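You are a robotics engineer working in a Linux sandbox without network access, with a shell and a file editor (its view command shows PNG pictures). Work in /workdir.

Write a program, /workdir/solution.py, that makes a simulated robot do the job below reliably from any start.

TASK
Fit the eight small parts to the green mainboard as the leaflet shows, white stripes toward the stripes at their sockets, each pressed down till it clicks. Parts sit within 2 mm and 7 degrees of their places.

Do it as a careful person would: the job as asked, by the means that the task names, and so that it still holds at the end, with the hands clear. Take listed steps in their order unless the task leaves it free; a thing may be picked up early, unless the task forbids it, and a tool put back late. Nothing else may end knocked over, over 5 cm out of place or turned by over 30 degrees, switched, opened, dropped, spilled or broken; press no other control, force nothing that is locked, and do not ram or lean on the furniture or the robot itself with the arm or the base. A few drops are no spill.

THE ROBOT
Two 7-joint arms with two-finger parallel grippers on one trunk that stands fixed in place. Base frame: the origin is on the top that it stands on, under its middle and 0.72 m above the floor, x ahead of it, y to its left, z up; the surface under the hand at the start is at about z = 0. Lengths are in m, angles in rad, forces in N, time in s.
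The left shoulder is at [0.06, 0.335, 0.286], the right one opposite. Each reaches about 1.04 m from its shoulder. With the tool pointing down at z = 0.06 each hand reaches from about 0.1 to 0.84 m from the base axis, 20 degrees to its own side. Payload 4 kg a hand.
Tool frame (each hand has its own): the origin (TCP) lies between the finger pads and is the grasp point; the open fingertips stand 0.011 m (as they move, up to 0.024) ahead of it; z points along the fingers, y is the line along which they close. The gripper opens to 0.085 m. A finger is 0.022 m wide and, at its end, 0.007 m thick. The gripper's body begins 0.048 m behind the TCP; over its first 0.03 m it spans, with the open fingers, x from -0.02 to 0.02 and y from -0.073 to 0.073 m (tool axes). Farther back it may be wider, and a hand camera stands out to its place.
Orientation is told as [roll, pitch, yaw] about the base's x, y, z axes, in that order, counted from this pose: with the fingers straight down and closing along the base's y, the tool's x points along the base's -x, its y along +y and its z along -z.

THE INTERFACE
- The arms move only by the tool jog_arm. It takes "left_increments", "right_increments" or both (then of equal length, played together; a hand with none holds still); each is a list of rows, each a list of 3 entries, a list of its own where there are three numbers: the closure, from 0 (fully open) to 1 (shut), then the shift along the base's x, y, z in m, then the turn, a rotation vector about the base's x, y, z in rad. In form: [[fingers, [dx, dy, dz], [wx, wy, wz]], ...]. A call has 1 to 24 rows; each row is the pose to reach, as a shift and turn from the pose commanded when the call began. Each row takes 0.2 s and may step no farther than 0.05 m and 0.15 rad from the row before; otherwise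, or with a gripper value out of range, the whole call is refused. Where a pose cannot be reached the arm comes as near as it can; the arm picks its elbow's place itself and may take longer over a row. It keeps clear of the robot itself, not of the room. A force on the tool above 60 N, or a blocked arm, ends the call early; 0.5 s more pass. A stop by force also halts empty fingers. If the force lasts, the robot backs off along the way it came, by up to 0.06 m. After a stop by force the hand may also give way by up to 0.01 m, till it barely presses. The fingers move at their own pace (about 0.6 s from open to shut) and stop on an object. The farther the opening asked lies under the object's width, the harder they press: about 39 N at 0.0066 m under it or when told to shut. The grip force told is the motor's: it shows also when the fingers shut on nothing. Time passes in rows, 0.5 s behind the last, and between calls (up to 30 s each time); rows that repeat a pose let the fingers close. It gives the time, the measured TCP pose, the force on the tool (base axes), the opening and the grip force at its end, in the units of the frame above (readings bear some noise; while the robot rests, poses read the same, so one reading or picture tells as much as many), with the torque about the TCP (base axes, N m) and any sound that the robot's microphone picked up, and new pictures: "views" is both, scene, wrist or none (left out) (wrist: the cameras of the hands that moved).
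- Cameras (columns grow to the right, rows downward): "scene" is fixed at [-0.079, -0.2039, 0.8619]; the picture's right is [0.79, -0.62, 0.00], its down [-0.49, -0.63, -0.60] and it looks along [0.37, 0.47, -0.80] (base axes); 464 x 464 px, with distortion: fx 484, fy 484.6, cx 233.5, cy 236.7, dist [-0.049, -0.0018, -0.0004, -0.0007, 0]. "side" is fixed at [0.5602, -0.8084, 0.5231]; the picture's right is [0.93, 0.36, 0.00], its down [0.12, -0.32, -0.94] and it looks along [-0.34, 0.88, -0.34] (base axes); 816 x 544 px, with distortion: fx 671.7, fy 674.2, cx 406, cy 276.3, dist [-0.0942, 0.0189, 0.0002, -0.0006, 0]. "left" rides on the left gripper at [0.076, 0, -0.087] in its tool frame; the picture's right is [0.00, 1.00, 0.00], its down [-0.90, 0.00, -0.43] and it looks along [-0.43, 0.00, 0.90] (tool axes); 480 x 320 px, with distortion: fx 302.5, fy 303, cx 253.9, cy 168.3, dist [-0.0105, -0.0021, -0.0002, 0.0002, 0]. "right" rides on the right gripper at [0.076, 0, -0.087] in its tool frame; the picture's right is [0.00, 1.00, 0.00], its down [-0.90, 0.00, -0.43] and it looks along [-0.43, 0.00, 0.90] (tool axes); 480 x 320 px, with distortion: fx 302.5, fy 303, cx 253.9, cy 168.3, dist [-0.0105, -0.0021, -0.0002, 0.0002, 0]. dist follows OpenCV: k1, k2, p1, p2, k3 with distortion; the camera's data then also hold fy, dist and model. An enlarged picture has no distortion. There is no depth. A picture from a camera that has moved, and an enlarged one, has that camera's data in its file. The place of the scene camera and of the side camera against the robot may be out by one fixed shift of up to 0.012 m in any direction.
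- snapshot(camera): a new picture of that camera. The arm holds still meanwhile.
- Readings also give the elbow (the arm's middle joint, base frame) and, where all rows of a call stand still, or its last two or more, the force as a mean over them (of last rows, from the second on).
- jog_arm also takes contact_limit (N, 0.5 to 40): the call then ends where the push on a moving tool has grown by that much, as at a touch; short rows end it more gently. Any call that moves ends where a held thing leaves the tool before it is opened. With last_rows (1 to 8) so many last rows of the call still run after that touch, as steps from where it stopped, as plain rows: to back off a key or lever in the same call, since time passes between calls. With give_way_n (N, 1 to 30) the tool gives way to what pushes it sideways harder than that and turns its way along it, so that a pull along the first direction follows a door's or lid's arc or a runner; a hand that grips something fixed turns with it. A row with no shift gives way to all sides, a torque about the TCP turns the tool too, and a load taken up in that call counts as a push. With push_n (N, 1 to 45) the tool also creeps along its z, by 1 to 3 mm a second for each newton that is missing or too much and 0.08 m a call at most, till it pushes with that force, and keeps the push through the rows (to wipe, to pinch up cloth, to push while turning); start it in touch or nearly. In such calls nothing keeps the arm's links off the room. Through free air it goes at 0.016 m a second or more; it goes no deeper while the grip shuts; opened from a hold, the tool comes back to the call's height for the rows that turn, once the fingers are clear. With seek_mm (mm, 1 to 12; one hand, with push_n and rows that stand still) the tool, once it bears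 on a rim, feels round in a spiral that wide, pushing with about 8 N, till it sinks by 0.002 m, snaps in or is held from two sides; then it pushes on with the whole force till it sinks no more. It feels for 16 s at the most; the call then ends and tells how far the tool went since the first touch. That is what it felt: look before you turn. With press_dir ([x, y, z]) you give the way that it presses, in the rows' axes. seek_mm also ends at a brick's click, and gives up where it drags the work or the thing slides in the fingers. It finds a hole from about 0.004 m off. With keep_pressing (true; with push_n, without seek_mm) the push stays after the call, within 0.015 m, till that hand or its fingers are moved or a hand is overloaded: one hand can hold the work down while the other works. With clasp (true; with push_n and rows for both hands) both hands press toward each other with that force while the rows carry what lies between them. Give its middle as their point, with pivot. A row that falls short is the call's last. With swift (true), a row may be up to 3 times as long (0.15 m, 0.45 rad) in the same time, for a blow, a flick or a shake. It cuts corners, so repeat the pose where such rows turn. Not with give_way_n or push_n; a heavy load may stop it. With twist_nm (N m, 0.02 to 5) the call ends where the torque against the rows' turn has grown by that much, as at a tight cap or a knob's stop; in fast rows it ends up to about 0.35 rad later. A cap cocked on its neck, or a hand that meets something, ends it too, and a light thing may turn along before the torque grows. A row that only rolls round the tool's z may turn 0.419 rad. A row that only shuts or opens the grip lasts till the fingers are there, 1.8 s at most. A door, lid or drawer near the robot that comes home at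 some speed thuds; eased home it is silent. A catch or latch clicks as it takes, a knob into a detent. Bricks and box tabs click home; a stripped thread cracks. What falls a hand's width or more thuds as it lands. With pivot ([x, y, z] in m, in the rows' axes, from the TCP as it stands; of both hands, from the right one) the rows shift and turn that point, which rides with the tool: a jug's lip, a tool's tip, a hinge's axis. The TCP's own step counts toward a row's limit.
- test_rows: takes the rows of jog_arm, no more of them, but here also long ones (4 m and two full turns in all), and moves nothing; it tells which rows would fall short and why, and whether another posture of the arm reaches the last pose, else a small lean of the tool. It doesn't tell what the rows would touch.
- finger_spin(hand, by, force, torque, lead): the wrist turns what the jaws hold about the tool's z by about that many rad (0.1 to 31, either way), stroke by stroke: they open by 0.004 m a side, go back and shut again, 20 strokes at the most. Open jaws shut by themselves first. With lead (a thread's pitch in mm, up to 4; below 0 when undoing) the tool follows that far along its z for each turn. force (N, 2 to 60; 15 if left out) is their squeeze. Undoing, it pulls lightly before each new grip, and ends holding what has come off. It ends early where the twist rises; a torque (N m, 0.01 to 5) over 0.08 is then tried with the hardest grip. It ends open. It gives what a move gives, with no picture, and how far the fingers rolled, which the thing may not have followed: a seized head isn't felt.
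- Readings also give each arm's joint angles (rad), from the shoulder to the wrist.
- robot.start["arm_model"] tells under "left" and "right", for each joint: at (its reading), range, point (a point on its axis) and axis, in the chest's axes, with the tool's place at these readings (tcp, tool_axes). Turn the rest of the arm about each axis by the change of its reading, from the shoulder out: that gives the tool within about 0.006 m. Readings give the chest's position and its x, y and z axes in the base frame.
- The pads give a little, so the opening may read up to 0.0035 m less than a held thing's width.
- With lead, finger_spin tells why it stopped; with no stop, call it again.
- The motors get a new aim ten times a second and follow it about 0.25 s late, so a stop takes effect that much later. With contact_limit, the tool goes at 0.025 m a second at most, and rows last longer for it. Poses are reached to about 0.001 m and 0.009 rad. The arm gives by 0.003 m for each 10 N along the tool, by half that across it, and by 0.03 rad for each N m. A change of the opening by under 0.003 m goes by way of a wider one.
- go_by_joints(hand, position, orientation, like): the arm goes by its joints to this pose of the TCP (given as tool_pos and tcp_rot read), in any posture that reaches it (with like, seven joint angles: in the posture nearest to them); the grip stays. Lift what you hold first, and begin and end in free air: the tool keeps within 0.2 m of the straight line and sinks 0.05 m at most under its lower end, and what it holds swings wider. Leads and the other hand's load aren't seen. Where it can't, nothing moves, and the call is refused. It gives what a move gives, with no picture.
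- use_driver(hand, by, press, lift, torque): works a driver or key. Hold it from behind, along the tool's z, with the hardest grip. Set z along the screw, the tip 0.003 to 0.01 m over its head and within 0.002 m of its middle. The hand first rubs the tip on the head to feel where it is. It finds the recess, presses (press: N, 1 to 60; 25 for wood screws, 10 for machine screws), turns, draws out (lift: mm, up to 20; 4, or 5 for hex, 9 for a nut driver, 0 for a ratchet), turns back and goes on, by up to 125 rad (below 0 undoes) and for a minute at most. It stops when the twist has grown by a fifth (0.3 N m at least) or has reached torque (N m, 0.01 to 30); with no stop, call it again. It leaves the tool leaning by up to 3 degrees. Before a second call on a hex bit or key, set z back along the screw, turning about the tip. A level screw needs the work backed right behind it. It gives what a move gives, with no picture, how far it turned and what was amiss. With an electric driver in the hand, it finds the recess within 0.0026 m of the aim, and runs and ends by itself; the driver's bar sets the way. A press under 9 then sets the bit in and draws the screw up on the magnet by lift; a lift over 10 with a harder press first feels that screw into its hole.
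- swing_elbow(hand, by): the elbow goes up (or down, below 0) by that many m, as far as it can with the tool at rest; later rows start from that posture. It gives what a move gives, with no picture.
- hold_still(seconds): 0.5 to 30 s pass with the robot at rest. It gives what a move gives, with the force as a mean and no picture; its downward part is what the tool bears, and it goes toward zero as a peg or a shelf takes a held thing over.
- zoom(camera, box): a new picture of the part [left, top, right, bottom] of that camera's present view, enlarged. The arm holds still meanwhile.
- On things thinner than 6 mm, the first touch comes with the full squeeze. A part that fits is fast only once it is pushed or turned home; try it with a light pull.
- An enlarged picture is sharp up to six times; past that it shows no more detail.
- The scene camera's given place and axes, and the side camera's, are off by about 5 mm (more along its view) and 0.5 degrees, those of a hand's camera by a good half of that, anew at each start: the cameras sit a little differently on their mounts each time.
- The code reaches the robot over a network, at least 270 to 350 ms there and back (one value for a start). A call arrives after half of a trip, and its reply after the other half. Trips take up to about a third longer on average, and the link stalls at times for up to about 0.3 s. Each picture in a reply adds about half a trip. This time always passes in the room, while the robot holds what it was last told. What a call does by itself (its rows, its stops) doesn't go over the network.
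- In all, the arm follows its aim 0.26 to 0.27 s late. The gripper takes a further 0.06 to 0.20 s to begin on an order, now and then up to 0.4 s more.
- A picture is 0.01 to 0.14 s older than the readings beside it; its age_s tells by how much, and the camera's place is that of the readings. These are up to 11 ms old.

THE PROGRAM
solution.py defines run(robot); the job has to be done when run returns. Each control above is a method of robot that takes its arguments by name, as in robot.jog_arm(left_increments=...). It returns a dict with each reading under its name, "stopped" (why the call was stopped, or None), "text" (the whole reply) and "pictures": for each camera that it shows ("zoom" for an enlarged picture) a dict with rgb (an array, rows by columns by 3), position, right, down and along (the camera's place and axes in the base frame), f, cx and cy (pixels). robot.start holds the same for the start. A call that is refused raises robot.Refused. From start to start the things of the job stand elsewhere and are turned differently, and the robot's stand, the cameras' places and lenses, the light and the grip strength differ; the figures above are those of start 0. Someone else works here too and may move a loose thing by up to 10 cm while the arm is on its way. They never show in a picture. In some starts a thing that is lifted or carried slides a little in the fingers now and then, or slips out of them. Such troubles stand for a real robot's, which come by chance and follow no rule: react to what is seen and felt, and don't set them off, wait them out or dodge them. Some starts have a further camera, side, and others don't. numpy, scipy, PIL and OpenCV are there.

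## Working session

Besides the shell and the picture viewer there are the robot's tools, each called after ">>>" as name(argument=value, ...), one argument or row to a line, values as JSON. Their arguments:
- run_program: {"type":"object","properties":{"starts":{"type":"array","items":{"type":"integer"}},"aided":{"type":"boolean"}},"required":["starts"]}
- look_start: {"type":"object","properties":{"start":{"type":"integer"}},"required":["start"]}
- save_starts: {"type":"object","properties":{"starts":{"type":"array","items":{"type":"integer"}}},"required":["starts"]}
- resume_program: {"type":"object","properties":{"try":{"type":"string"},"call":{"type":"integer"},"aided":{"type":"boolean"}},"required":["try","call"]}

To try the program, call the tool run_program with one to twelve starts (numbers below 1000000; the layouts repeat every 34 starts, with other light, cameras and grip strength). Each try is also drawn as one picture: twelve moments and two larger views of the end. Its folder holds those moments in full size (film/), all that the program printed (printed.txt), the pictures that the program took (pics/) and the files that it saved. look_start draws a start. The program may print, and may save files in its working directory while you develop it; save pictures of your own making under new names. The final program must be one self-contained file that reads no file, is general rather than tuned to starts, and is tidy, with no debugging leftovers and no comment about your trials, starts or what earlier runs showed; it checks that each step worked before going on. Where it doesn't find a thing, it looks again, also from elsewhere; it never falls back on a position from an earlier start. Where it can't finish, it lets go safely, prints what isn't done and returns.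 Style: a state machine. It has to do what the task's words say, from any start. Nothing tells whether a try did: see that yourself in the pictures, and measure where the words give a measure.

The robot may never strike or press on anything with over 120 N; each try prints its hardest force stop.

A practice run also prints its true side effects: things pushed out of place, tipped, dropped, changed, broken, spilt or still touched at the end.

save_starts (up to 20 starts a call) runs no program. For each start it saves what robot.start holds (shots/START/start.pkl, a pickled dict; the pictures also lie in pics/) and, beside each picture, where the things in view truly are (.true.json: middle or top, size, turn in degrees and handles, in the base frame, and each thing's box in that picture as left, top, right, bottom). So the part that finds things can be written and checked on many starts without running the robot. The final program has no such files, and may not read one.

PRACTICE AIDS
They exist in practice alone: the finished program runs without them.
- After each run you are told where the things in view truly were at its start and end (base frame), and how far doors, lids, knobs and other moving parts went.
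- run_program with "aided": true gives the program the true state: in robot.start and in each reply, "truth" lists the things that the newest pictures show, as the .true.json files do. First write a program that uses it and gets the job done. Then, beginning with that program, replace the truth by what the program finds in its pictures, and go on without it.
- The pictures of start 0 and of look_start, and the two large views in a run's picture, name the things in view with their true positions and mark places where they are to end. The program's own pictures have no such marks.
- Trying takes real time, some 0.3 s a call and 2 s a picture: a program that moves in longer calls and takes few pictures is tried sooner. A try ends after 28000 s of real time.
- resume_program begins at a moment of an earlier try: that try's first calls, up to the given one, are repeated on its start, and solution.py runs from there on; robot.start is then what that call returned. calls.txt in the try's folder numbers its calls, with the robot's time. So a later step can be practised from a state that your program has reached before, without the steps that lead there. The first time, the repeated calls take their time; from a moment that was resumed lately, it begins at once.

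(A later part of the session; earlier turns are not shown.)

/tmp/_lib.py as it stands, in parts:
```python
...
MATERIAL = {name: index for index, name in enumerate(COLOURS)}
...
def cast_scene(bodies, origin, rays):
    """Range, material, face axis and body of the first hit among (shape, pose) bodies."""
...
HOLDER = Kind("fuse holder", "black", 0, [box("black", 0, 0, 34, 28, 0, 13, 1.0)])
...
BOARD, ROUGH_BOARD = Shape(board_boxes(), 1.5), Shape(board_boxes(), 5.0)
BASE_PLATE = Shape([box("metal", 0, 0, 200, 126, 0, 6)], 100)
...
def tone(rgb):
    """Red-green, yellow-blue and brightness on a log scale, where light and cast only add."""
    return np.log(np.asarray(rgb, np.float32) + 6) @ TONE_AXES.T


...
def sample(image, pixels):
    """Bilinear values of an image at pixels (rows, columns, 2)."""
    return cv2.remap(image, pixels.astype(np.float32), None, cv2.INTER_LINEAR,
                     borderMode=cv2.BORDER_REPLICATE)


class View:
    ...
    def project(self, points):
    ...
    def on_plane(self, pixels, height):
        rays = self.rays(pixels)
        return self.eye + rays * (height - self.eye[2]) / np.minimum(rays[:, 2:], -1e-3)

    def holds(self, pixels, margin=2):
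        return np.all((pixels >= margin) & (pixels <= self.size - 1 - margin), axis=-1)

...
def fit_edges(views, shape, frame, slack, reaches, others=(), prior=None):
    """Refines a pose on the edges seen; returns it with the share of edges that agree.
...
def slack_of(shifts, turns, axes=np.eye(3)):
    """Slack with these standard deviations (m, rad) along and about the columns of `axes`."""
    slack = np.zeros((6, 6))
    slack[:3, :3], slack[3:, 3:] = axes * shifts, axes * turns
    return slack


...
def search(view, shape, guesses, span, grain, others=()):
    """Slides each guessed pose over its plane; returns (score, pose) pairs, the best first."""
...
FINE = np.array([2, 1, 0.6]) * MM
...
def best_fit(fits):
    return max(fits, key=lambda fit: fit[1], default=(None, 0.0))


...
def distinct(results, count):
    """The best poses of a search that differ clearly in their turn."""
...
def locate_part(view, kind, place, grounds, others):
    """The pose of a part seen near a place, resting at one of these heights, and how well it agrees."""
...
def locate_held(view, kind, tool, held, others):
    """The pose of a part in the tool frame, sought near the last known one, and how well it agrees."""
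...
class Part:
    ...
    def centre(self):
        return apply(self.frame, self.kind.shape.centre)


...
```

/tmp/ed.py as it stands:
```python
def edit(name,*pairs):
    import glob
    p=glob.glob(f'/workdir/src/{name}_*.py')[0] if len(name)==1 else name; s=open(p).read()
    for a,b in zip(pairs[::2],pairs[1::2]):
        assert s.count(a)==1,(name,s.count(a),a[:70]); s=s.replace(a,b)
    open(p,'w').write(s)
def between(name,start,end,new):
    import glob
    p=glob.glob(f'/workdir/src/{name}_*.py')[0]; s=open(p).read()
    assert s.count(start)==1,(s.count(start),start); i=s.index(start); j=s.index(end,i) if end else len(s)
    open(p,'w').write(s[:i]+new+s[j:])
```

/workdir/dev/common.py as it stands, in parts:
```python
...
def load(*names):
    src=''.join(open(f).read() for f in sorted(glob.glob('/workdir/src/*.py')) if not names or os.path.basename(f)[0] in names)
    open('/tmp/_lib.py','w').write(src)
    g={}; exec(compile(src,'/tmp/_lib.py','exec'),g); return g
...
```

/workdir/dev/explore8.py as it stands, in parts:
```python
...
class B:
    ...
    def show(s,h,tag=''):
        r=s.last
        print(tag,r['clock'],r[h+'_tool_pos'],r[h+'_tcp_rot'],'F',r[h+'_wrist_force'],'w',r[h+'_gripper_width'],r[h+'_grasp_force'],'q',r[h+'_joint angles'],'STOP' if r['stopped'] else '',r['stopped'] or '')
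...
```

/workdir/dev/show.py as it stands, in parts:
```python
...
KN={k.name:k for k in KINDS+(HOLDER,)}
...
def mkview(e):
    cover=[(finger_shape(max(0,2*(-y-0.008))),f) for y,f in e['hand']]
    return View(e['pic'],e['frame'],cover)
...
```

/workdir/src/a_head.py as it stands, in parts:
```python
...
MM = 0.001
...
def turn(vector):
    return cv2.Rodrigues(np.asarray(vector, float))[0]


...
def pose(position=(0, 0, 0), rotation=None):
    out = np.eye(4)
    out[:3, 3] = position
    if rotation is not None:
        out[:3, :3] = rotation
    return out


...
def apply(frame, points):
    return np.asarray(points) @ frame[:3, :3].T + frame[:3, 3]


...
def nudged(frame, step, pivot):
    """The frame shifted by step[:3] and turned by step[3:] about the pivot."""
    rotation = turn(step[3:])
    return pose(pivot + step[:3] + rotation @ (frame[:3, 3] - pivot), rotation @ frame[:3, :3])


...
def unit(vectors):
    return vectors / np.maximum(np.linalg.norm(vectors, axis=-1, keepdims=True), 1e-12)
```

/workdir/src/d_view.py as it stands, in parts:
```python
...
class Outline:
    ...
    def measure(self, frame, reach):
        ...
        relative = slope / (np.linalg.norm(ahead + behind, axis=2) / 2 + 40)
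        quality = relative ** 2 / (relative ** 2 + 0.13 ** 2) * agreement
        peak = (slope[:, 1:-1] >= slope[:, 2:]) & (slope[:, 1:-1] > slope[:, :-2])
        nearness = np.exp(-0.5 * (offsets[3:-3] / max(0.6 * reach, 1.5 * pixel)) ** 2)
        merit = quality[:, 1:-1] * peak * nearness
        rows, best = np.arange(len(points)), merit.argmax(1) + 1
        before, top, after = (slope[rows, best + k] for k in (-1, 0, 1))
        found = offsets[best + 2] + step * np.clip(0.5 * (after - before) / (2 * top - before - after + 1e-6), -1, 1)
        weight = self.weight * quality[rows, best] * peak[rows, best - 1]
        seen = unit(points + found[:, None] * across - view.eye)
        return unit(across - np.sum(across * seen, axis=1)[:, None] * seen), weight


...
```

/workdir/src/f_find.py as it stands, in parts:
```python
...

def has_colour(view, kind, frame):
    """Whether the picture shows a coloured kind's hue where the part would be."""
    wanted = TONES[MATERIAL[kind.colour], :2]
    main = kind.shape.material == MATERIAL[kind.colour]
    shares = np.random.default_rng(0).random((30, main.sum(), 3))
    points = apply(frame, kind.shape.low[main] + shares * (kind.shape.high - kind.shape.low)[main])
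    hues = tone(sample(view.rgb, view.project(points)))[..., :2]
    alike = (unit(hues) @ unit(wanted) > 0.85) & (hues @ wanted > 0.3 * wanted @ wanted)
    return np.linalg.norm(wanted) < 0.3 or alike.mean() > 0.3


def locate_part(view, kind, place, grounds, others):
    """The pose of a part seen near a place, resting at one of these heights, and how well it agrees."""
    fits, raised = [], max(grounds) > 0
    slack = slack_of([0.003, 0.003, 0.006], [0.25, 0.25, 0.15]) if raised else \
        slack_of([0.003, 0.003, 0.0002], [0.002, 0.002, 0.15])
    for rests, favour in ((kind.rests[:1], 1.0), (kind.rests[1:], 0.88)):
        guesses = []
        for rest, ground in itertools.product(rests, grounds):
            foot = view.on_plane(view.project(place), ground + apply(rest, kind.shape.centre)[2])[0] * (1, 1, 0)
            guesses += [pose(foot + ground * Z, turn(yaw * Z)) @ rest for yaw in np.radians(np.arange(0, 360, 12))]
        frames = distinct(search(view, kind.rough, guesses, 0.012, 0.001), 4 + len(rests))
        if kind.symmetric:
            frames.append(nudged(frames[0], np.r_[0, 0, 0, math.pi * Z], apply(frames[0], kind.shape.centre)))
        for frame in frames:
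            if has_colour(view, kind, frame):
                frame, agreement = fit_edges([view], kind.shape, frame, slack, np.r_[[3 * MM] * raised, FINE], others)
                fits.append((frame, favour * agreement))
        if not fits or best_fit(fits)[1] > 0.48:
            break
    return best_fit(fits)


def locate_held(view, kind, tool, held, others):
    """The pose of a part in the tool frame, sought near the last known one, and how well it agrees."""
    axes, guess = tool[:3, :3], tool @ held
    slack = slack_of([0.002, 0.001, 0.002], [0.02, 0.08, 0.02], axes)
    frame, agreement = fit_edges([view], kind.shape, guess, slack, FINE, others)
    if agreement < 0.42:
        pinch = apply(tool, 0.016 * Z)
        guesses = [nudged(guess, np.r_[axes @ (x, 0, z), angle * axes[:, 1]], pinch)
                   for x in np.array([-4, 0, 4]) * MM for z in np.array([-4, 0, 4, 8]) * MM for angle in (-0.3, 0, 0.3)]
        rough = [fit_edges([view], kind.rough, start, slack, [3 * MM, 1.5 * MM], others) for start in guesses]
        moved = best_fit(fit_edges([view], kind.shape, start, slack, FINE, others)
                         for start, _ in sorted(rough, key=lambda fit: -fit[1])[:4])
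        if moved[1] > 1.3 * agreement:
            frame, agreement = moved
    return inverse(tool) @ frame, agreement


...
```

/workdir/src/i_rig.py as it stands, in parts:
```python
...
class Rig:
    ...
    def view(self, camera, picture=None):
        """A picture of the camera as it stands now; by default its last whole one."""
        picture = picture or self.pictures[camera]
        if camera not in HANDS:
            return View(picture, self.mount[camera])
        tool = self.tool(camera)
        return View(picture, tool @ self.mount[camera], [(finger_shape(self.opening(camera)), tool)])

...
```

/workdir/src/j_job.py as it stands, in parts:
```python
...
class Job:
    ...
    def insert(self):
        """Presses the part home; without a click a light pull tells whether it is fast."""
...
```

```bash
cd /workdir; export OMP_NUM_THREADS=1 OPENBLAS_NUM_THREADS=1; cat dev/show.py; cat dev/ed.py; grep -n "truth" runs/010_start9/printed.txt | grep -A0 "0.03[01]\?\], \|0.036\]" | cut -c1-120; grep -n -i "refus\|no way" runs/010_start9/calls.txt | cut -c1-600
```

```text
from common import *
g=load('a','b','c','d','e','f','g','h','i'); globals().update({k:v for k,v in g.items() if k[0]!='_'})
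KN={k.name:k for k in KINDS+(HOLDER,)}
def log(run): return pickle.load(open(glob.glob(f'/workdir/runs/{int(run):03d}_*/log.pkl')[0],'rb'))
def mkview(e):
    cover=[(finger_shape(max(0,2*(-y-0.008))),f) for y,f in e['hand']]
    return View(e['pic'],e['frame'],cover)
if __name__=='__main__':
    ims=[]; run=None
    for a in sys.argv[1:]:
        if ':' in a: run,a=a.split(':'); L=log(run)['log']
        raw=a.endswith('r'); e=L[int(a.rstrip('r'))]; v=mkview(e)
        if e.get('fit') is None or raw: im=np.clip(np.float32(e['pic']['rgb'])*130/np.median(v.rgb.max(-1)),0,255).astype('u1')
        else: im=overlay(g,v,KN[e['kind']].shape if 'kind' in e else BOARD,e['fit'])
        if im.shape[0]>320: s=min(480/im.shape[1],320/im.shape[0]); im=cv2.resize(im,None,fx=s,fy=s,interpolation=cv2.INTER_AREA)
        cv2.putText(im,f'{run}:{a}',(4,14),0,.5,(255,255,0),1); ims.append(im)
    if os.path.exists('/workdir/view/a.png'): os.remove('/workdir/view/a.png')
    sheet(ims,3)
def edit(name,*pairs):
    import glob
    p=glob.glob(f'/workdir/src/{name}_*.py')[0] if len(name)==1 else name; s=open(p).read()
    for a,b in zip(pairs[::2],pairs[1::2]):
        assert s.count(a)==1,(name,s.count(a),a[:70]); s=s.replace(a,b)
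    open(p,'w').write(s)
def between(name,start,end,new):
    import glob
    p=glob.glob(f'/workdir/src/{name}_*.py')[0]; s=open(p).read()
    assert s.count(start)==1,(s.count(start),start); i=s.index(start); j=s.index(end,i) if end else len(s)
    open(p,'w').write(s[:i]+new+s[j:])
65:      truth [('driver mo', [0.231, 0.411, 0.031], -90.0, 1)]
--
85:      truth [('driver mo', [0.231, 0.335, 0.031], -90.0, 1)]
--
105:      truth [('driver mo', [0.231, 0.373, 0.031], -90.0, 1)]
--
125:      truth [('processor', [0.182, 0.409, 0.03], -90.0, 0)]
--
153:      truth [('plug-in r', [0.23, 0.295, 0.036], -90.0, 1)]
--
235:      truth [('flat fuse', [0.177, 0.372, 0.03], -90.0, 0)]
--
265:      truth [('motor con', [0.175, 0.333, 0.03], -91.0, 4)]
--
285:      truth [('power con', [0.175, 0.295, 0.03], -91.0, 2)]
```

```bash
cd /workdir; export OMP_NUM_THREADS=1 OPENBLAS_NUM_THREADS=1; python3 - <<'E'
import sys; sys.path.insert(0,'dev')
from ed import *
edit('/workdir/dev/show.py', "def log(run): return pickle.load(open(glob.glob(f'/workdir/runs/{int(run):03d}_*/log.pkl')[0],'rb'))",
"""def log(run):
    n,_,s=str(run).partition('.')
    return pickle.load(open(glob.glob(f'/workdir/runs/{int(n):03d}_start{s or "*"}/log.pkl')[0],'rb'))""")
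E
python3 dev/show.py 10.22:34 34r 36 10.4:17 17r 10.9:83; tail -5 runs/010_start9/calls.txt | cut -c1-300; grep -n "^19[0-9]\|^20[0-9]" runs/010_start9/calls.txt | cut -c1-250
```

```text
300 852.2 s snapshot
301 858.9 s go_by_joints
302 861.4 s go_by_joints
303 864.8 s go_by_joints
304 868.3 s go_by_joints
190:190 568.9 s jog_arm
191:191 571.3 s jog_arm
192:192 575.8 s go_by_joints
193:193 577.5 s go_by_joints
194:194 579.1 s jog_arm
195:195 579.4 s zoom
196:196 580.3 s snapshot
197:197 584.5 s jog_arm
198:198 585.6 s jog_arm
199:199 586.6 s jog_arm
200:200 587.7 s jog_arm
201:201 590.0 s jog_arm
202:202 591.9 s jog_arm
203:203 594.3 s jog_arm
204:204 596.1 s jog_arm
205:205 596.5 s zoom
206:206 600.8 s jog_arm
207:207 602.8 s go_by_joints
208:208 606.2 s jog_arm
209:209 609.4 s jog_arm
```

View /workdir/view/a.png

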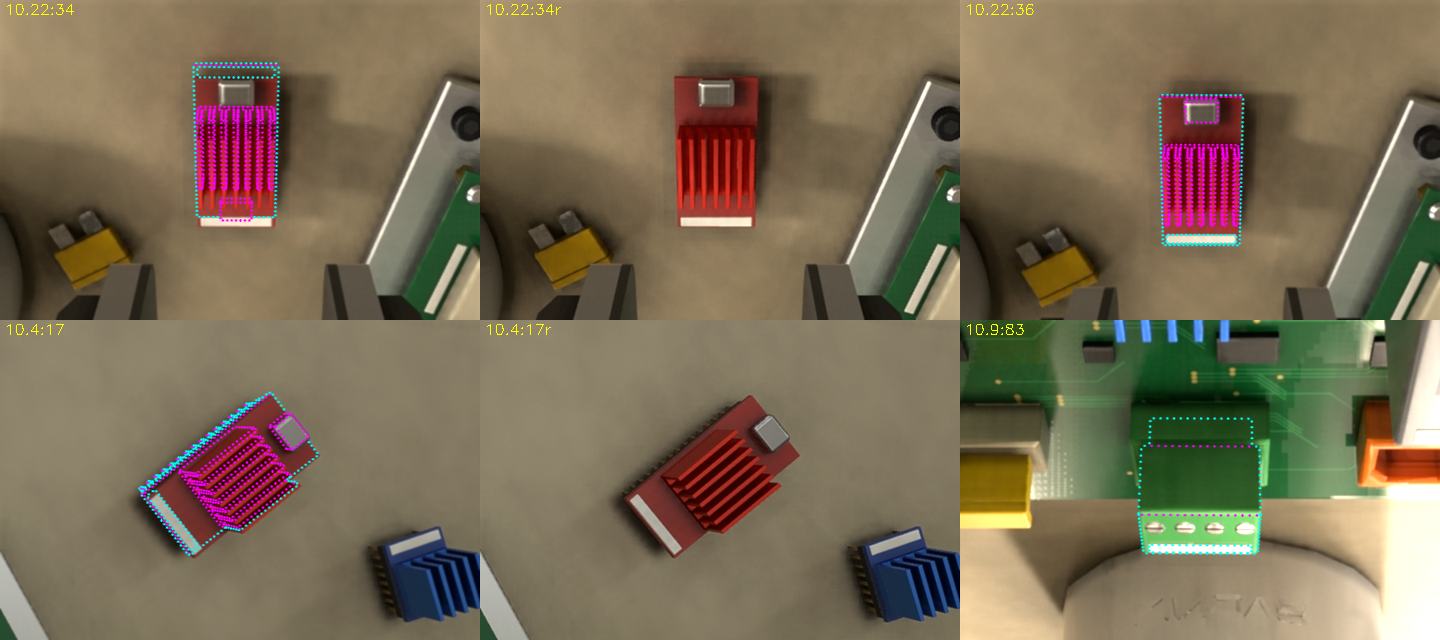

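```bash
cd /workdir; export OMP_NUM_THREADS=1 OPENBLAS_NUM_THREADS=1; cat dev/common.py; cat > dev/t1.py <<'E'
from show import *
import time
for run,n in (('10.22',34),('10.4',17)):
    L=log(run); e=L['log'][n]; v=mkview(e); kind=KN[e['kind']]; place=e['place']
    others=[(BOARD,L['board']),(BASE_PLATE,L['board'])]
    rest=kind.rests[0]
    foot=v.on_plane(v.project(place),apply(rest,kind.shape.centre)[2])[0]*(1,1,0)
    guesses=[pose(foot,turn(yaw*Z))@rest for yaw in np.radians(np.arange(0,360,12))]
    res=search(v,kind.rough,guesses,0.012,0.001)
    yaw=lambda F: round(math.degrees(math.atan2(F[1,0],F[0,0])),1)
    print([(round(s,2),yaw(f),(apply(f,kind.shape.centre)*1000).round(1)[:2].tolist()) for s,f in res[:8]])
    slack=slack_of([0.003, 0.003, 0.0002], [0.002, 0.002, 0.15])
    for f in distinct(res,5):
        F,a=fit_edges([v],kind.shape,f,slack,FINE,others); print(yaw(f),'->',yaw(F),(apply(F,kind.shape.centre)*1000).round(1),round(a,2))
E
python3 dev/t1.py
```

```text
import glob, pickle, sys, os, time, json
def load(*names):
    src=''.join(open(f).read() for f in sorted(glob.glob('/workdir/src/*.py')) if not names or os.path.basename(f)[0] in names)
    open('/tmp/_lib.py','w').write(src)
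    g={}; exec(compile(src,'/tmp/_lib.py','exec'),g); return g
import numpy as np, cv2
np.set_printoptions(precision=3,suppress=True,linewidth=170)
def overlay(g,view,shape,frame,others=(),sc=1,img=None,gain=None):
    if img is None:
        gain=gain or 130/np.median(view.rgb.max(-1))
        img=cv2.resize(np.clip(view.rgb*gain,0,255).astype('u1'),None,fx=sc,fy=sc,interpolation=cv2.INTER_CUBIC)
    o=g['Outline'](view,shape,frame,others)
    px=(view.project(g['apply'](frame,o.points))+0.5)*sc-0.5
    for p,c in zip(px,o.contrast.any(1)):
        cv2.circle(img,(int(round(p[0]*16)),int(round(p[1]*16))),10,(0,255,255) if c else (255,0,255),-1,cv2.LINE_AA,4)
    return img
def sheet(ims,cols,path='/workdir/view/a.png'):
    h=max(i.shape[0] for i in ims); w=max(i.shape[1] for i in ims); rows=(len(ims)+cols-1)//cols
    M=np.zeros((rows*h,cols*w,3),np.uint8)
    for k,i in enumerate(ims): M[k//cols*h:k//cols*h+i.shape[0],k%cols*w:k%cols*w+i.shape[1]]=i
    cv2.imwrite(path,M[...,::-1])
[(np.float64(0.54), 12.0, [94.9, 74.9]), (np.float64(0.54), -168.0, [94.1, 77.3]), (np.float64(0.52), -156.0, [93.9, 78.1]), (np.float64(0.51), 24.0, [94.9, 74.9]), (np.float64(0.33), 0.0, [92.9, 76.0]), (np.float64(0.32), -12.0, [96.7, 74.6]), (np.float64(0.32), 180.0, [92.6, 79.5]), (np.float64(0.31), 36.0, [97.4, 77.5])]
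12.0 -> 15.7 [94.8 74.2 10.1] 0.22
-168.0 -> -162.2 [94.1 75.9 10.1] 0.38
-12.0 -> -10.0 [96.5 74.5 10. ] 0.15
36.0 -> 34.0 [97.8 76.9 10.1] 0.14
168.0 -> 167.9 [97.3 77.2 10.1] 0.12
[(np.float64(0.5), 96.0, [180.6, 179.3]), (np.float64(0.44), -84.0, [181.6, 179.6]), (np.float64(0.4), 108.0, [179.9, 181.6]), (np.float64(0.37), 72.0, [186.5, 180.5]), (np.float64(0.37), -108.0, [182.7, 181.8]), (np.float64(0.35), -72.0, [175.3, 177.8]), (np.float64(0.35), 84.0, [186.2, 181.6]), (np.float64(0.35), 60.0, [180.3, 182.3])]
96.0 -> 99.2 [179.8 179.6  10. ] 0.38
-84.0 -> -81.1 [181.5 179.8  10. ] 0.29
72.0 -> 73.2 [186.2 180.7  10.1] 0.17
-108.0 -> -107.3 [182.7 181.9  10. ] 0.19
-156.0 -> -158.1 [174.7 189.8  10. ] 0.1
```

```bash
cd /workdir; export OMP_NUM_THREADS=1 OPENBLAS_NUM_THREADS=1; cat > dev/parts1.py <<'E'
# regression of locate_part on logged pictures
from show import *
import time,re,ast
def cases(run):
    n,_,s=run.partition('.'); d=glob.glob(f'/workdir/runs/{int(n):03d}_start{s or "*"}')[0]
    L=log(run); lines=open(d+'/printed.txt').read().split('\n'); seen=set()
    for i,l in enumerate(lines):
        m=re.search(r'locate_part \[.*?\] #(\d+)',l)
        if not m: continue
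        e=L['log'][int(m[1])]; t=ast.literal_eval(lines[i-1].split('truth ')[1])[0] if 'truth [' in lines[i-1] else None
        key=(e['kind'],tuple((e['frame'][:3,3]*200).round()),tuple((e['place']*200).round()))
        if key in seen: continue
        seen.add(key); yield run,int(m[1]),L,e,t,l
if __name__=='__main__':
  tot=0; ag=[]
  for run in sys.argv[1:]:
    for run,n,L,e,t,l in cases(run):
        v=mkview(e); kind=KN[e['kind']]; others=[(BOARD,L['board']),(BASE_PLATE,L['board'])]
        t0=time.process_time(); F,a=locate_part(v,kind,e['place'],e['grounds'],others); dt=time.process_time()-t0; tot+=dt
        old=float(l.split(' a ')[-1])
        if F is None: print(run,n,kind.name,'none',t); continue
        c=apply(F,kind.shape.centre); yaw=math.degrees(math.atan2(F[1,0],F[0,0]))
        d=np.linalg.norm(c-t[1])*1000 if t else -1; dy=((yaw-t[2]+180)%360-180) if t else 0
        if kind.symmetric or kind is HOLDER: dy=(dy+90)%180-90
        ag.append(a)
        if d>2.5 or abs(dy)>2.5 or a<0.45 or a<old-0.04 or dt>4: print(run,n,kind.name,f'd {d:.1f} dyaw {dy:.1f} a {a:.2f} old {old:.2f} t {dt:.1f}',t[0] if t else None)
  print(len(ag),'mean',np.mean(ag).round(3),'time',round(tot))
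E
python3 dev/parts1.py 10.22 10.4 > /tmp/p1.txt & python3 dev/parts1.py 10.9 10.1 ; wait; cat /tmp/p1.txt
```

```text
10.9 13 relay d 0.7 dyaw 0.4 a 0.41 old 0.41 t 6.5 plug-in r
10.9 47 relay d 1.4 dyaw 0.1 a 0.40 old 0.40 t 4.7 plug-in r
10.9 62 power connector none ('flat fuse', [0.257, 0.604, 0.002], 44.0, 87)
10.1 11 relay d 0.5 dyaw -0.3 a 0.47 old 0.47 t 6.1 plug-in r
27 mean 0.601 time 50
10.22 9 driver module d 5.2 dyaw -179.6 a 0.50 old 0.50 t 2.1 driver mo
10.22 11 motor connector d 3.3 dyaw 0.1 a 0.48 old 0.48 t 5.3 motor con
10.22 12 processor module d 2.1 dyaw 0.2 a 0.47 old 0.47 t 11.5 processor
10.22 15 driver module d 2.9 dyaw -0.0 a 0.67 old 0.67 t 1.7 driver mo
10.22 16 relay d 1.4 dyaw -0.0 a 0.41 old 0.41 t 6.2 plug-in r
10.22 34 processor module d 3.1 dyaw 179.8 a 0.38 old 0.38 t 11.0 processor
10.22 43 relay d 0.9 dyaw -0.4 a 0.45 old 0.45 t 5.7 plug-in r
10.4 10 fuse holder d 3.3 dyaw 90.0 a 0.46 old 0.46 t 4.2 fuse hold
10.4 11 relay d 0.6 dyaw 0.3 a 0.47 old 0.47 t 6.6 plug-in r
10.4 17 processor module d 0.9 dyaw -1.8 a 0.38 old 0.38 t 12.6 processor
10.4 60 power connector none ('flat fuse', [0.254, 0.08, 0.002], -90.0, 87)
41 mean 0.603 time 103
```

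```bash
cd /workdir; export OMP_NUM_THREADS=1 OPENBLAS_NUM_THREADS=1; python3 dev/show.py 10.22:9 9r 11 10.4:10 10r 11; grep -h -A12 '"fuse holder"' shots/1/pics/*scene.true.json | tr -d ' \n' | cut -c1-400
```

```text
{"time_s":0.0,"things":[{"name":"drivermodule","centre":[0.328,0.413,0.012],"size":[0.015,0.022,0.023],"yaw":-60.0,"tilt":0,"foot_top_z":[0.0,0.023],"box":[202,232,211,244]},{"name":"drivermodule","centre":[0.08,0.514,0.012],"size":[0.015,0.022,0.023],"yaw":67.0,"tilt":0,"foot_top_z":[0.0,0.023],"box":[84,263,95,275]},{"name":"drivermodule","centre":[0.422,0.31,0.012],"size":[0.015,0.022,0.023],"y
```

View /workdir/view/a.png

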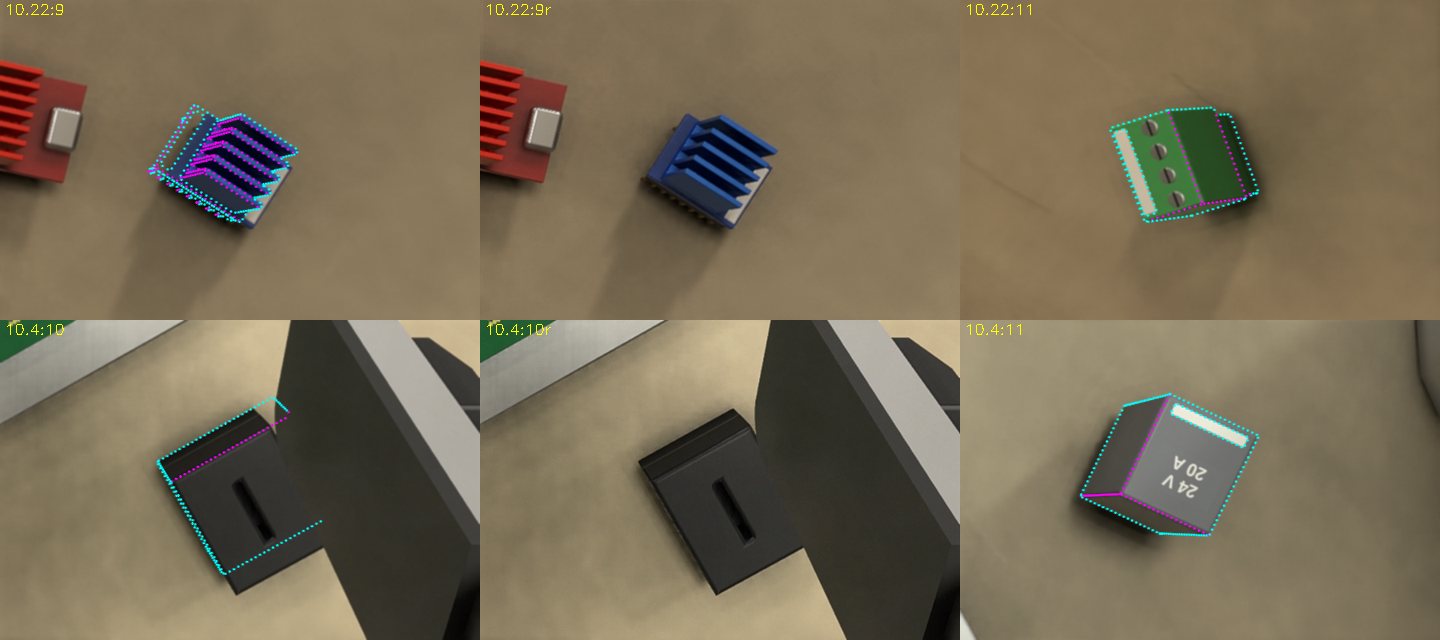

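```bash
cd /workdir; export OMP_NUM_THREADS=1 OPENBLAS_NUM_THREADS=1; python3 - <<'E'
import sys; sys.path.insert(0,'dev')
from ed import *
edit('d', '''        weight = self.weight * quality[rows, best] * peak[rows, best - 1]
''', '''        weight = self.weight * quality[rows, best] * peak[rows, best - 1]
        weight *= np.where(self.contrast.any(1), 1, min(MM / reach, 1) ** 3)
''')
between('f', 'def locate_part(', 'def locate_held(', '''def lacks_stripe(view, kind, frame, others):
    """Whether the place of the white stripe is in sight and yet is no whiter than body and table."""
    if kind.symmetric:
        return False
    index = np.flatnonzero(kind.shape.material == MATERIAL["white"])[0]
    low, high = kind.shape.low[index], kind.shape.high[index]
    line = low + np.outer(np.linspace(0.08, 0.92, 15), X) * (high - low) + (high - low) * (0, 0.5, 1)
    points = apply(frame, [line, line + 2.1 * MM * Y])
    bodies = [(kind.shape, frame)] + list(others) + view.cover
    seen = view.holds(view.project(points[0]))
    for slide in (-0.6 * MM, 0.6 * MM):
        rays = unit(apply(frame, line + slide * Y) - view.eye)
        seen &= cast_scene(bodies, view.eye, rays)[1] == MATERIAL["white"]
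    if seen.sum() < 4:
        return False
    stripe, body = tone(sample(view.rgb, view.project(points[:, seen])))
    white = stripe[:, 2] > body[:, 2] + 0.2
    pixels = np.random.default_rng(0).random((1, 200, 2)) * (view.size - 1)
    bare = cast_scene(bodies, view.eye, view.rays(pixels))[3] < 0
    if bare.sum() > 50:
        table = np.median(tone(sample(view.rgb, pixels))[0, bare], axis=0)
        white &= (stripe[:, 1] < table[1] - 0.09) | (stripe[:, 2] > table[2] + 0.2)
    return white.mean() < 0.5


def locate_part(view, kind, place, grounds, others):
    """The pose of a part seen near a place, resting at one of these heights, and how well it agrees."""
    fits, raised = [], bool(max(grounds) > 0)
    slack = slack_of([0.003, 0.003, 0.006], [0.25, 0.25, 0.15]) if raised else \\
        slack_of([0.003, 0.003, 0.0002], [0.002, 0.002, 0.15])
    for rests, favour in ((kind.rests[:1], 1.0), (kind.rests[1:], 0.88)):
        guesses = []
        for rest, ground in itertools.product(rests, grounds):
            foot = view.on_plane(view.project(place), ground + apply(rest, kind.shape.centre)[2])[0] * (1, 1, 0)
            guesses += [pose(foot + ground * Z, turn(yaw * Z)) @ rest for yaw in np.radians(np.arange(0, 360, 12))]
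        frames = distinct(search(view, kind.rough, guesses, 0.014, 0.001), 3 + len(rests))
        frames.append(turned(frames[0], kind, math.pi))
        for frame in frames:
            if has_colour(view, kind, frame):
                turns = [turned(frame, kind, yaw) for yaw in (0, -0.07, 0.07)]
                frame = search(view, kind.rough, turns, 0.004, 0.0005)[0][1]
                frame, agreement = fit_edges([view], kind.shape, frame, slack, np.r_[[3 * MM] * raised, FINE], others)
                fits.append((frame, favour * agreement * (0.5 if lacks_stripe(view, kind, frame, others) else 1)))
        if not fits or best_fit(fits)[1] > 0.42:
            break
    return best_fit(fits)


''')
edit('f', 'def has_colour(', '''def turned(frame, kind, yaw):
    """A part's pose turned about the upright through its centre."""
    return nudged(frame, np.r_[0, 0, 0, yaw * Z], apply(frame, kind.shape.centre))


def has_colour(''')
edit('/workdir/dev/parts1.py', "        ag.append(a)\n", """        ag.append(a)
        if not kind.symmetric:
            s=lacks_stripe(v,kind,F,others), lacks_stripe(v,kind,turned(F,kind,math.pi),others)
            if s!=(False,True): print('   stripe',run,n,kind.name,s)
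""")
E
python3 dev/parts1.py 10.22 10.4 > /tmp/p1.txt & python3 dev/parts1.py 10.9 10.1 9; wait; cat /tmp/p1.txt
```

```text
10.22 11 motor connector d 3.3 dyaw 0.1 a 0.48 old 0.48 t 1.2 motor conTraceback (most recent call last):
  File "/workdir/dev/parts1.py", line 19, in <module>
    t0=time.process_time(); F,a=locate_part(v,kind,e['place'],e['grounds'],others); dt=time.process_time()-t0; tot+=dt
                                ~~~~~~~~~~~^^^^^^^^^^^^^^^^^^^^^^^^^^^^^^^^^^^^^^^
  File "/tmp/_lib.py", line 641, in locate_part
    fits.append((frame, favour * agreement * (0.5 if lacks_stripe(view, kind, frame, others) else 1)))
                                                     ~~~~~~~~~~~~^^^^^^^^^^^^^^^^^^^^^^^^^^^
  File "/tmp/_lib.py", line 603, in lacks_stripe
    index = np.flatnonzero(kind.shape.material == MATERIAL["white"])[0]
            ~~~~~~~~~~~~~~~~~~~~~~~~~~~~~~~~~~~~~~~~~~~~~~~~~~~~~~~~^^^
IndexError: index 0 is out of bounds for axis 0 with size 0
Traceback (most recent call last):
  File "/workdir/dev/parts1.py", line 19, in <module>
    t0=time.process_time(); F,a=locate_part(v,kind,e['place'],e['grounds'],others); dt=time.process_time()-t0; tot+=dt
                                ~~~~~~~~~~~^^^^^^^^^^^^^^^^^^^^^^^^^^^^^^^^^^^^^^^
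  File "/tmp/_lib.py", line 641, in locate_part
    fits.append((frame, favour * agreement * (0.5 if lacks_stripe(view, kind, frame, others) else 1)))
                                                     ~~~~~~~~~~~~^^^^^^^^^^^^^^^^^^^^^^^^^^^
  File "/tmp/_lib.py", line 603, in lacks_stripe
    index = np.flatnonzero(kind.shape.material == MATERIAL["white"])[0]
            ~~~~~~~~~~~~~~~~~~~~~~~~~~~~~~~~~~~~~~~~~~~~~~~~~~~~~~~~^^^
IndexError: index 0 is out of bounds for axis 0 with size 0
```

```bash
cd /workdir; export OMP_NUM_THREADS=1 OPENBLAS_NUM_THREADS=1; python3 - <<'E'
import sys; sys.path.insert(0,'dev')
from ed import *
edit('f', '''    if kind.symmetric:
        return False
    index = np.flatnonzero(kind.shape.material == MATERIAL["white"])[0]
''', '''    if MATERIAL["white"] not in kind.shape.material:
        return False
    index = list(kind.shape.material).index(MATERIAL["white"])
''')
edit('/workdir/dev/parts1.py', "if not kind.symmetric:", "if not kind.symmetric and kind is not HOLDER:")
E
python3 dev/parts1.py 10.22 10.4 > /tmp/p1.txt & python3 dev/parts1.py 10.9 10.1 9; wait; cat /tmp/p1.txt
```

```text
10.9 9 fuse holder d 2.7 dyaw -0.1 a 0.51 old 0.61 t 1.3 fuse hold
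10.9 13 relay d 0.7 dyaw 0.4 a 0.41 old 0.41 t 6.8 plug-in r
   stripe 10.9 21 driver module (np.False_, np.False_)
10.9 23 driver module d 3.0 dyaw 180.0 a 0.55 old 0.65 t 2.3 driver mo
10.9 47 relay d 0.6 dyaw 0.1 a 0.45 old 0.40 t 0.9 plug-in r
10.9 62 power connector none ('flat fuse', [0.257, 0.604, 0.002], 44.0, 87)
   stripe 10.1 9 driver module (np.False_, False)
   stripe 9 9 driver module (np.False_, np.False_)
9 10 fuse holder d -1.0 dyaw 0.0 a 0.54 old 0.63 t 0.9 None
9 12 driver module none None
   stripe 9 15 driver module (np.False_, np.False_)
   stripe 9 20 driver module (np.False_, np.False_)
9 22 driver module none None
9 44 driver module none None
9 49 driver module d -1.0 dyaw 0.0 a 0.47 old 0.46 t 5.5 None
   stripe 9 50 driver module (np.True_, False)
9 50 driver module d -1.0 dyaw 0.0 a 0.23 old 0.45 t 5.1 None
9 76 flat fuse d -1.0 dyaw 0.0 a 0.55 old 0.59 t 1.1 None
9 78 flat fuse d -1.0 dyaw 0.0 a 0.53 old 0.62 t 1.3 None
50 mean 0.596 time 95
10.22 11 motor connector d 3.3 dyaw 0.1 a 0.48 old 0.48 t 1.5 motor con
   stripe 10.22 15 driver module (False, False)
10.22 15 driver module d 2.9 dyaw -0.0 a 0.67 old 0.67 t 1.8 driver mo
   stripe 10.22 16 relay (np.False_, False)
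10.22 16 relay d 1.4 dyaw -0.1 a 0.41 old 0.41 t 7.4 plug-in r
   stripe 10.22 17 driver module (np.False_, np.False_)
   stripe 10.22 22 driver module (np.False_, np.False_)
   stripe 10.22 24 driver module (np.False_, np.False_)
10.22 43 relay d 0.9 dyaw -0.4 a 0.45 old 0.45 t 1.5 plug-in r
   stripe 10.4 14 driver module (np.False_, np.False_)
   stripe 10.4 19 driver module (np.False_, np.False_)
10.4 60 power connector none ('flat fuse', [0.254, 0.08, 0.002], -90.0, 87)
41 mean 0.62 time 76
```

```bash
cd /workdir; export OMP_NUM_THREADS=1 OPENBLAS_NUM_THREADS=1; python3 dev/show.py 10.9:23 23r 21 9:50 50r 9 10.22:22 10.4:19 9:78
```

```text
(no output)
```

View /workdir/view/a.png

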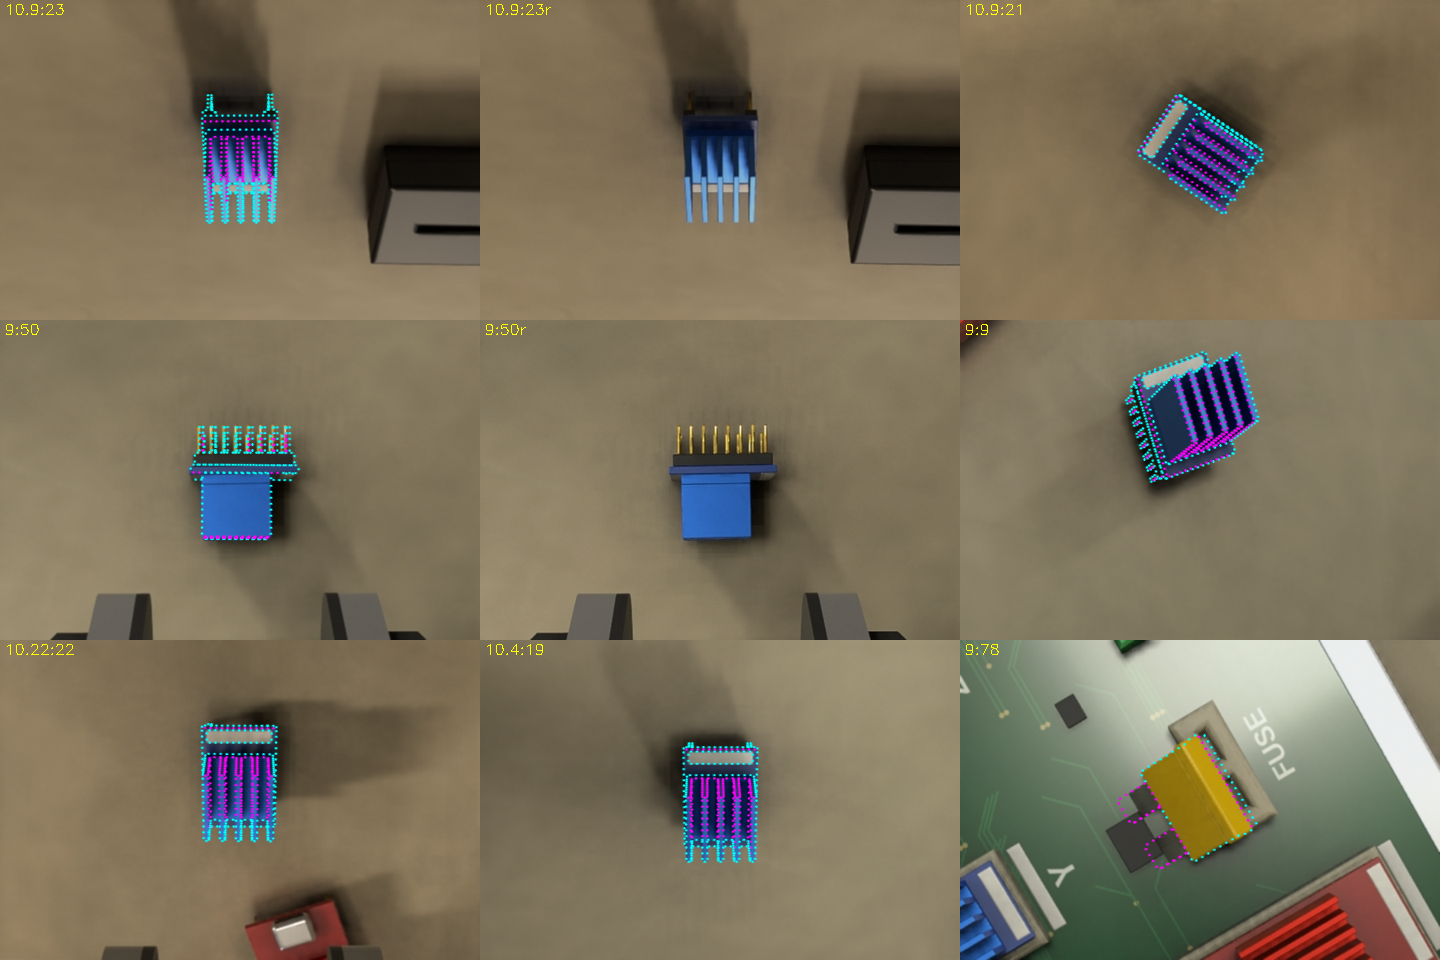

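```bash
cd /workdir; export OMP_NUM_THREADS=1 OPENBLAS_NUM_THREADS=1; cat > dev/t1.py <<'E'
from show import *
import time
for a in sys.argv[1:]:
    run,n=a.split(':'); n=int(n)
    L=log(run); e=L['log'][n]; v=mkview(e); kind=KN[e['kind']]; place=e['place']
    others=[(BOARD,L['board']),(BASE_PLATE,L['board'])]
    rest=kind.rests[0]
    foot=v.on_plane(v.project(place),apply(rest,kind.shape.centre)[2])[0]*(1,1,0)
    guesses=[pose(foot,turn(yaw*Z))@rest for yaw in np.radians(np.arange(0,360,12))]
    res=search(v,kind.rough,guesses,0.014,0.001)
    yaw=lambda F: round(math.degrees(math.atan2(F[1,0],F[0,0])),1)
    C=lambda F:(apply(F,kind.shape.centre)*1000).round(1)[:2].tolist()
    print([(float(round(s,2)),yaw(f),C(f)) for s,f in res[:8]])
    slack=slack_of([0.003, 0.003, 0.0002], [0.002, 0.002, 0.15])
    fr=distinct(res,4); fr.append(turned(fr[0],kind,math.pi))
    for f in fr:
        s,f2=search(v, kind.rough, [turned(f, kind, y) for y in (0, -0.07, 0.07)], 0.004, 0.0005)[0]
        F,a=fit_edges([v],kind.shape,f2,slack,FINE,others); print(yaw(f),C(f),'->',round(s,2),yaw(f2),C(f2),'->',yaw(F),C(F),round(a,2),lacks_stripe(v,kind,F,others))
E
python3 dev/t1.py 10.9:23 10.22:9 10.22:34
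```

```text
[(0.64, -84.0, [188.4, 554.4]), (0.59, -96.0, [189.6, 553.6]), (0.55, 84.0, [191.9, 553.7]), (0.55, 96.0, [191.9, 554.5]), (0.46, -72.0, [189.6, 555.2]), (0.44, -168.0, [193.0, 556.9]), (0.43, 168.0, [193.1, 555.3]), (0.41, -12.0, [193.1, 552.1])]
-84.0 [188.4, 554.4] -> 0.68 -88.0 [188.4, 554.4] -> -88.1 [188.7, 554.1] 0.65 True
84.0 [191.9, 553.7] -> 0.58 88.0 [191.9, 554.1] -> 92.0 [191.9, 554.2] 0.55 False
-168.0 [193.0, 556.9] -> 0.36 -172.0 [192.4, 556.9] -> -172.2 [192.6, 556.2] 0.16 True
168.0 [193.1, 555.3] -> 0.34 172.0 [193.1, 554.9] -> 172.2 [192.8, 555.3] 0.17 True
96.0 [188.4, 554.4] -> 0.58 92.0 [192.5, 554.5] -> 92.0 [191.9, 554.2] 0.55 False
[(0.59, 180.0, [79.9, 124.0]), (0.49, 0.0, [80.2, 120.4]), (0.47, 168.0, [78.8, 124.3]), (0.42, -168.0, [77.1, 124.2]), (0.42, -84.0, [77.6, 121.7]), (0.41, -96.0, [77.2, 122.4]), (0.4, -12.0, [79.1, 120.7]), (0.4, 96.0, [81.1, 122.0])]
180.0 [79.9, 124.0] -> 0.61 180.0 [79.4, 124.2] -> 178.5 [79.4, 124.2] 0.63 False
0.0 [80.2, 120.4] -> 0.47 0.0 [79.4, 120.9] -> -1.6 [79.3, 121.0] 0.5 True
-84.0 [77.6, 121.7] -> 0.33 -88.0 [76.0, 120.6] -> -91.5 [76.0, 121.1] 0.2 True
96.0 [81.1, 122.0] -> 0.32 92.0 [81.7, 120.9] -> 89.2 [82.1, 121.0] 0.22 True
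-0.0 [79.9, 124.0] -> 0.48 -0.0 [79.4, 120.9] -> -1.6 [79.3, 121.0] 0.5 True
[(0.55, -168.0, [94.4, 77.9]), (0.54, 12.0, [95.7, 73.8]), (0.52, -156.0, [93.6, 77.6]), (0.51, 24.0, [94.4, 75.2]), (0.32, 0.0, [91.9, 75.3]), (0.32, -12.0, [96.4, 74.0]), (0.32, 180.0, [92.6, 78.2]), (0.32, 36.0, [97.2, 77.0])]
-168.0 [94.4, 77.9] -> 0.55 -164.0 [94.4, 76.5] -> -162.2 [94.1, 75.9] 0.38 True
12.0 [95.7, 73.8] -> 0.63 16.0 [95.6, 72.8] -> 17.8 [95.1, 72.8] 0.55 False
-12.0 [96.4, 74.0] -> 0.25 -8.0 [96.8, 74.2] -> -7.3 [96.7, 73.7] 0.17 True
36.0 [97.2, 77.0] -> 0.3 32.0 [98.0, 74.5] -> 29.1 [98.2, 74.5] 0.19 False
12.0 [94.4, 77.9] -> 0.6 16.0 [95.3, 73.6] -> 17.8 [95.1, 72.8] 0.55 False
```

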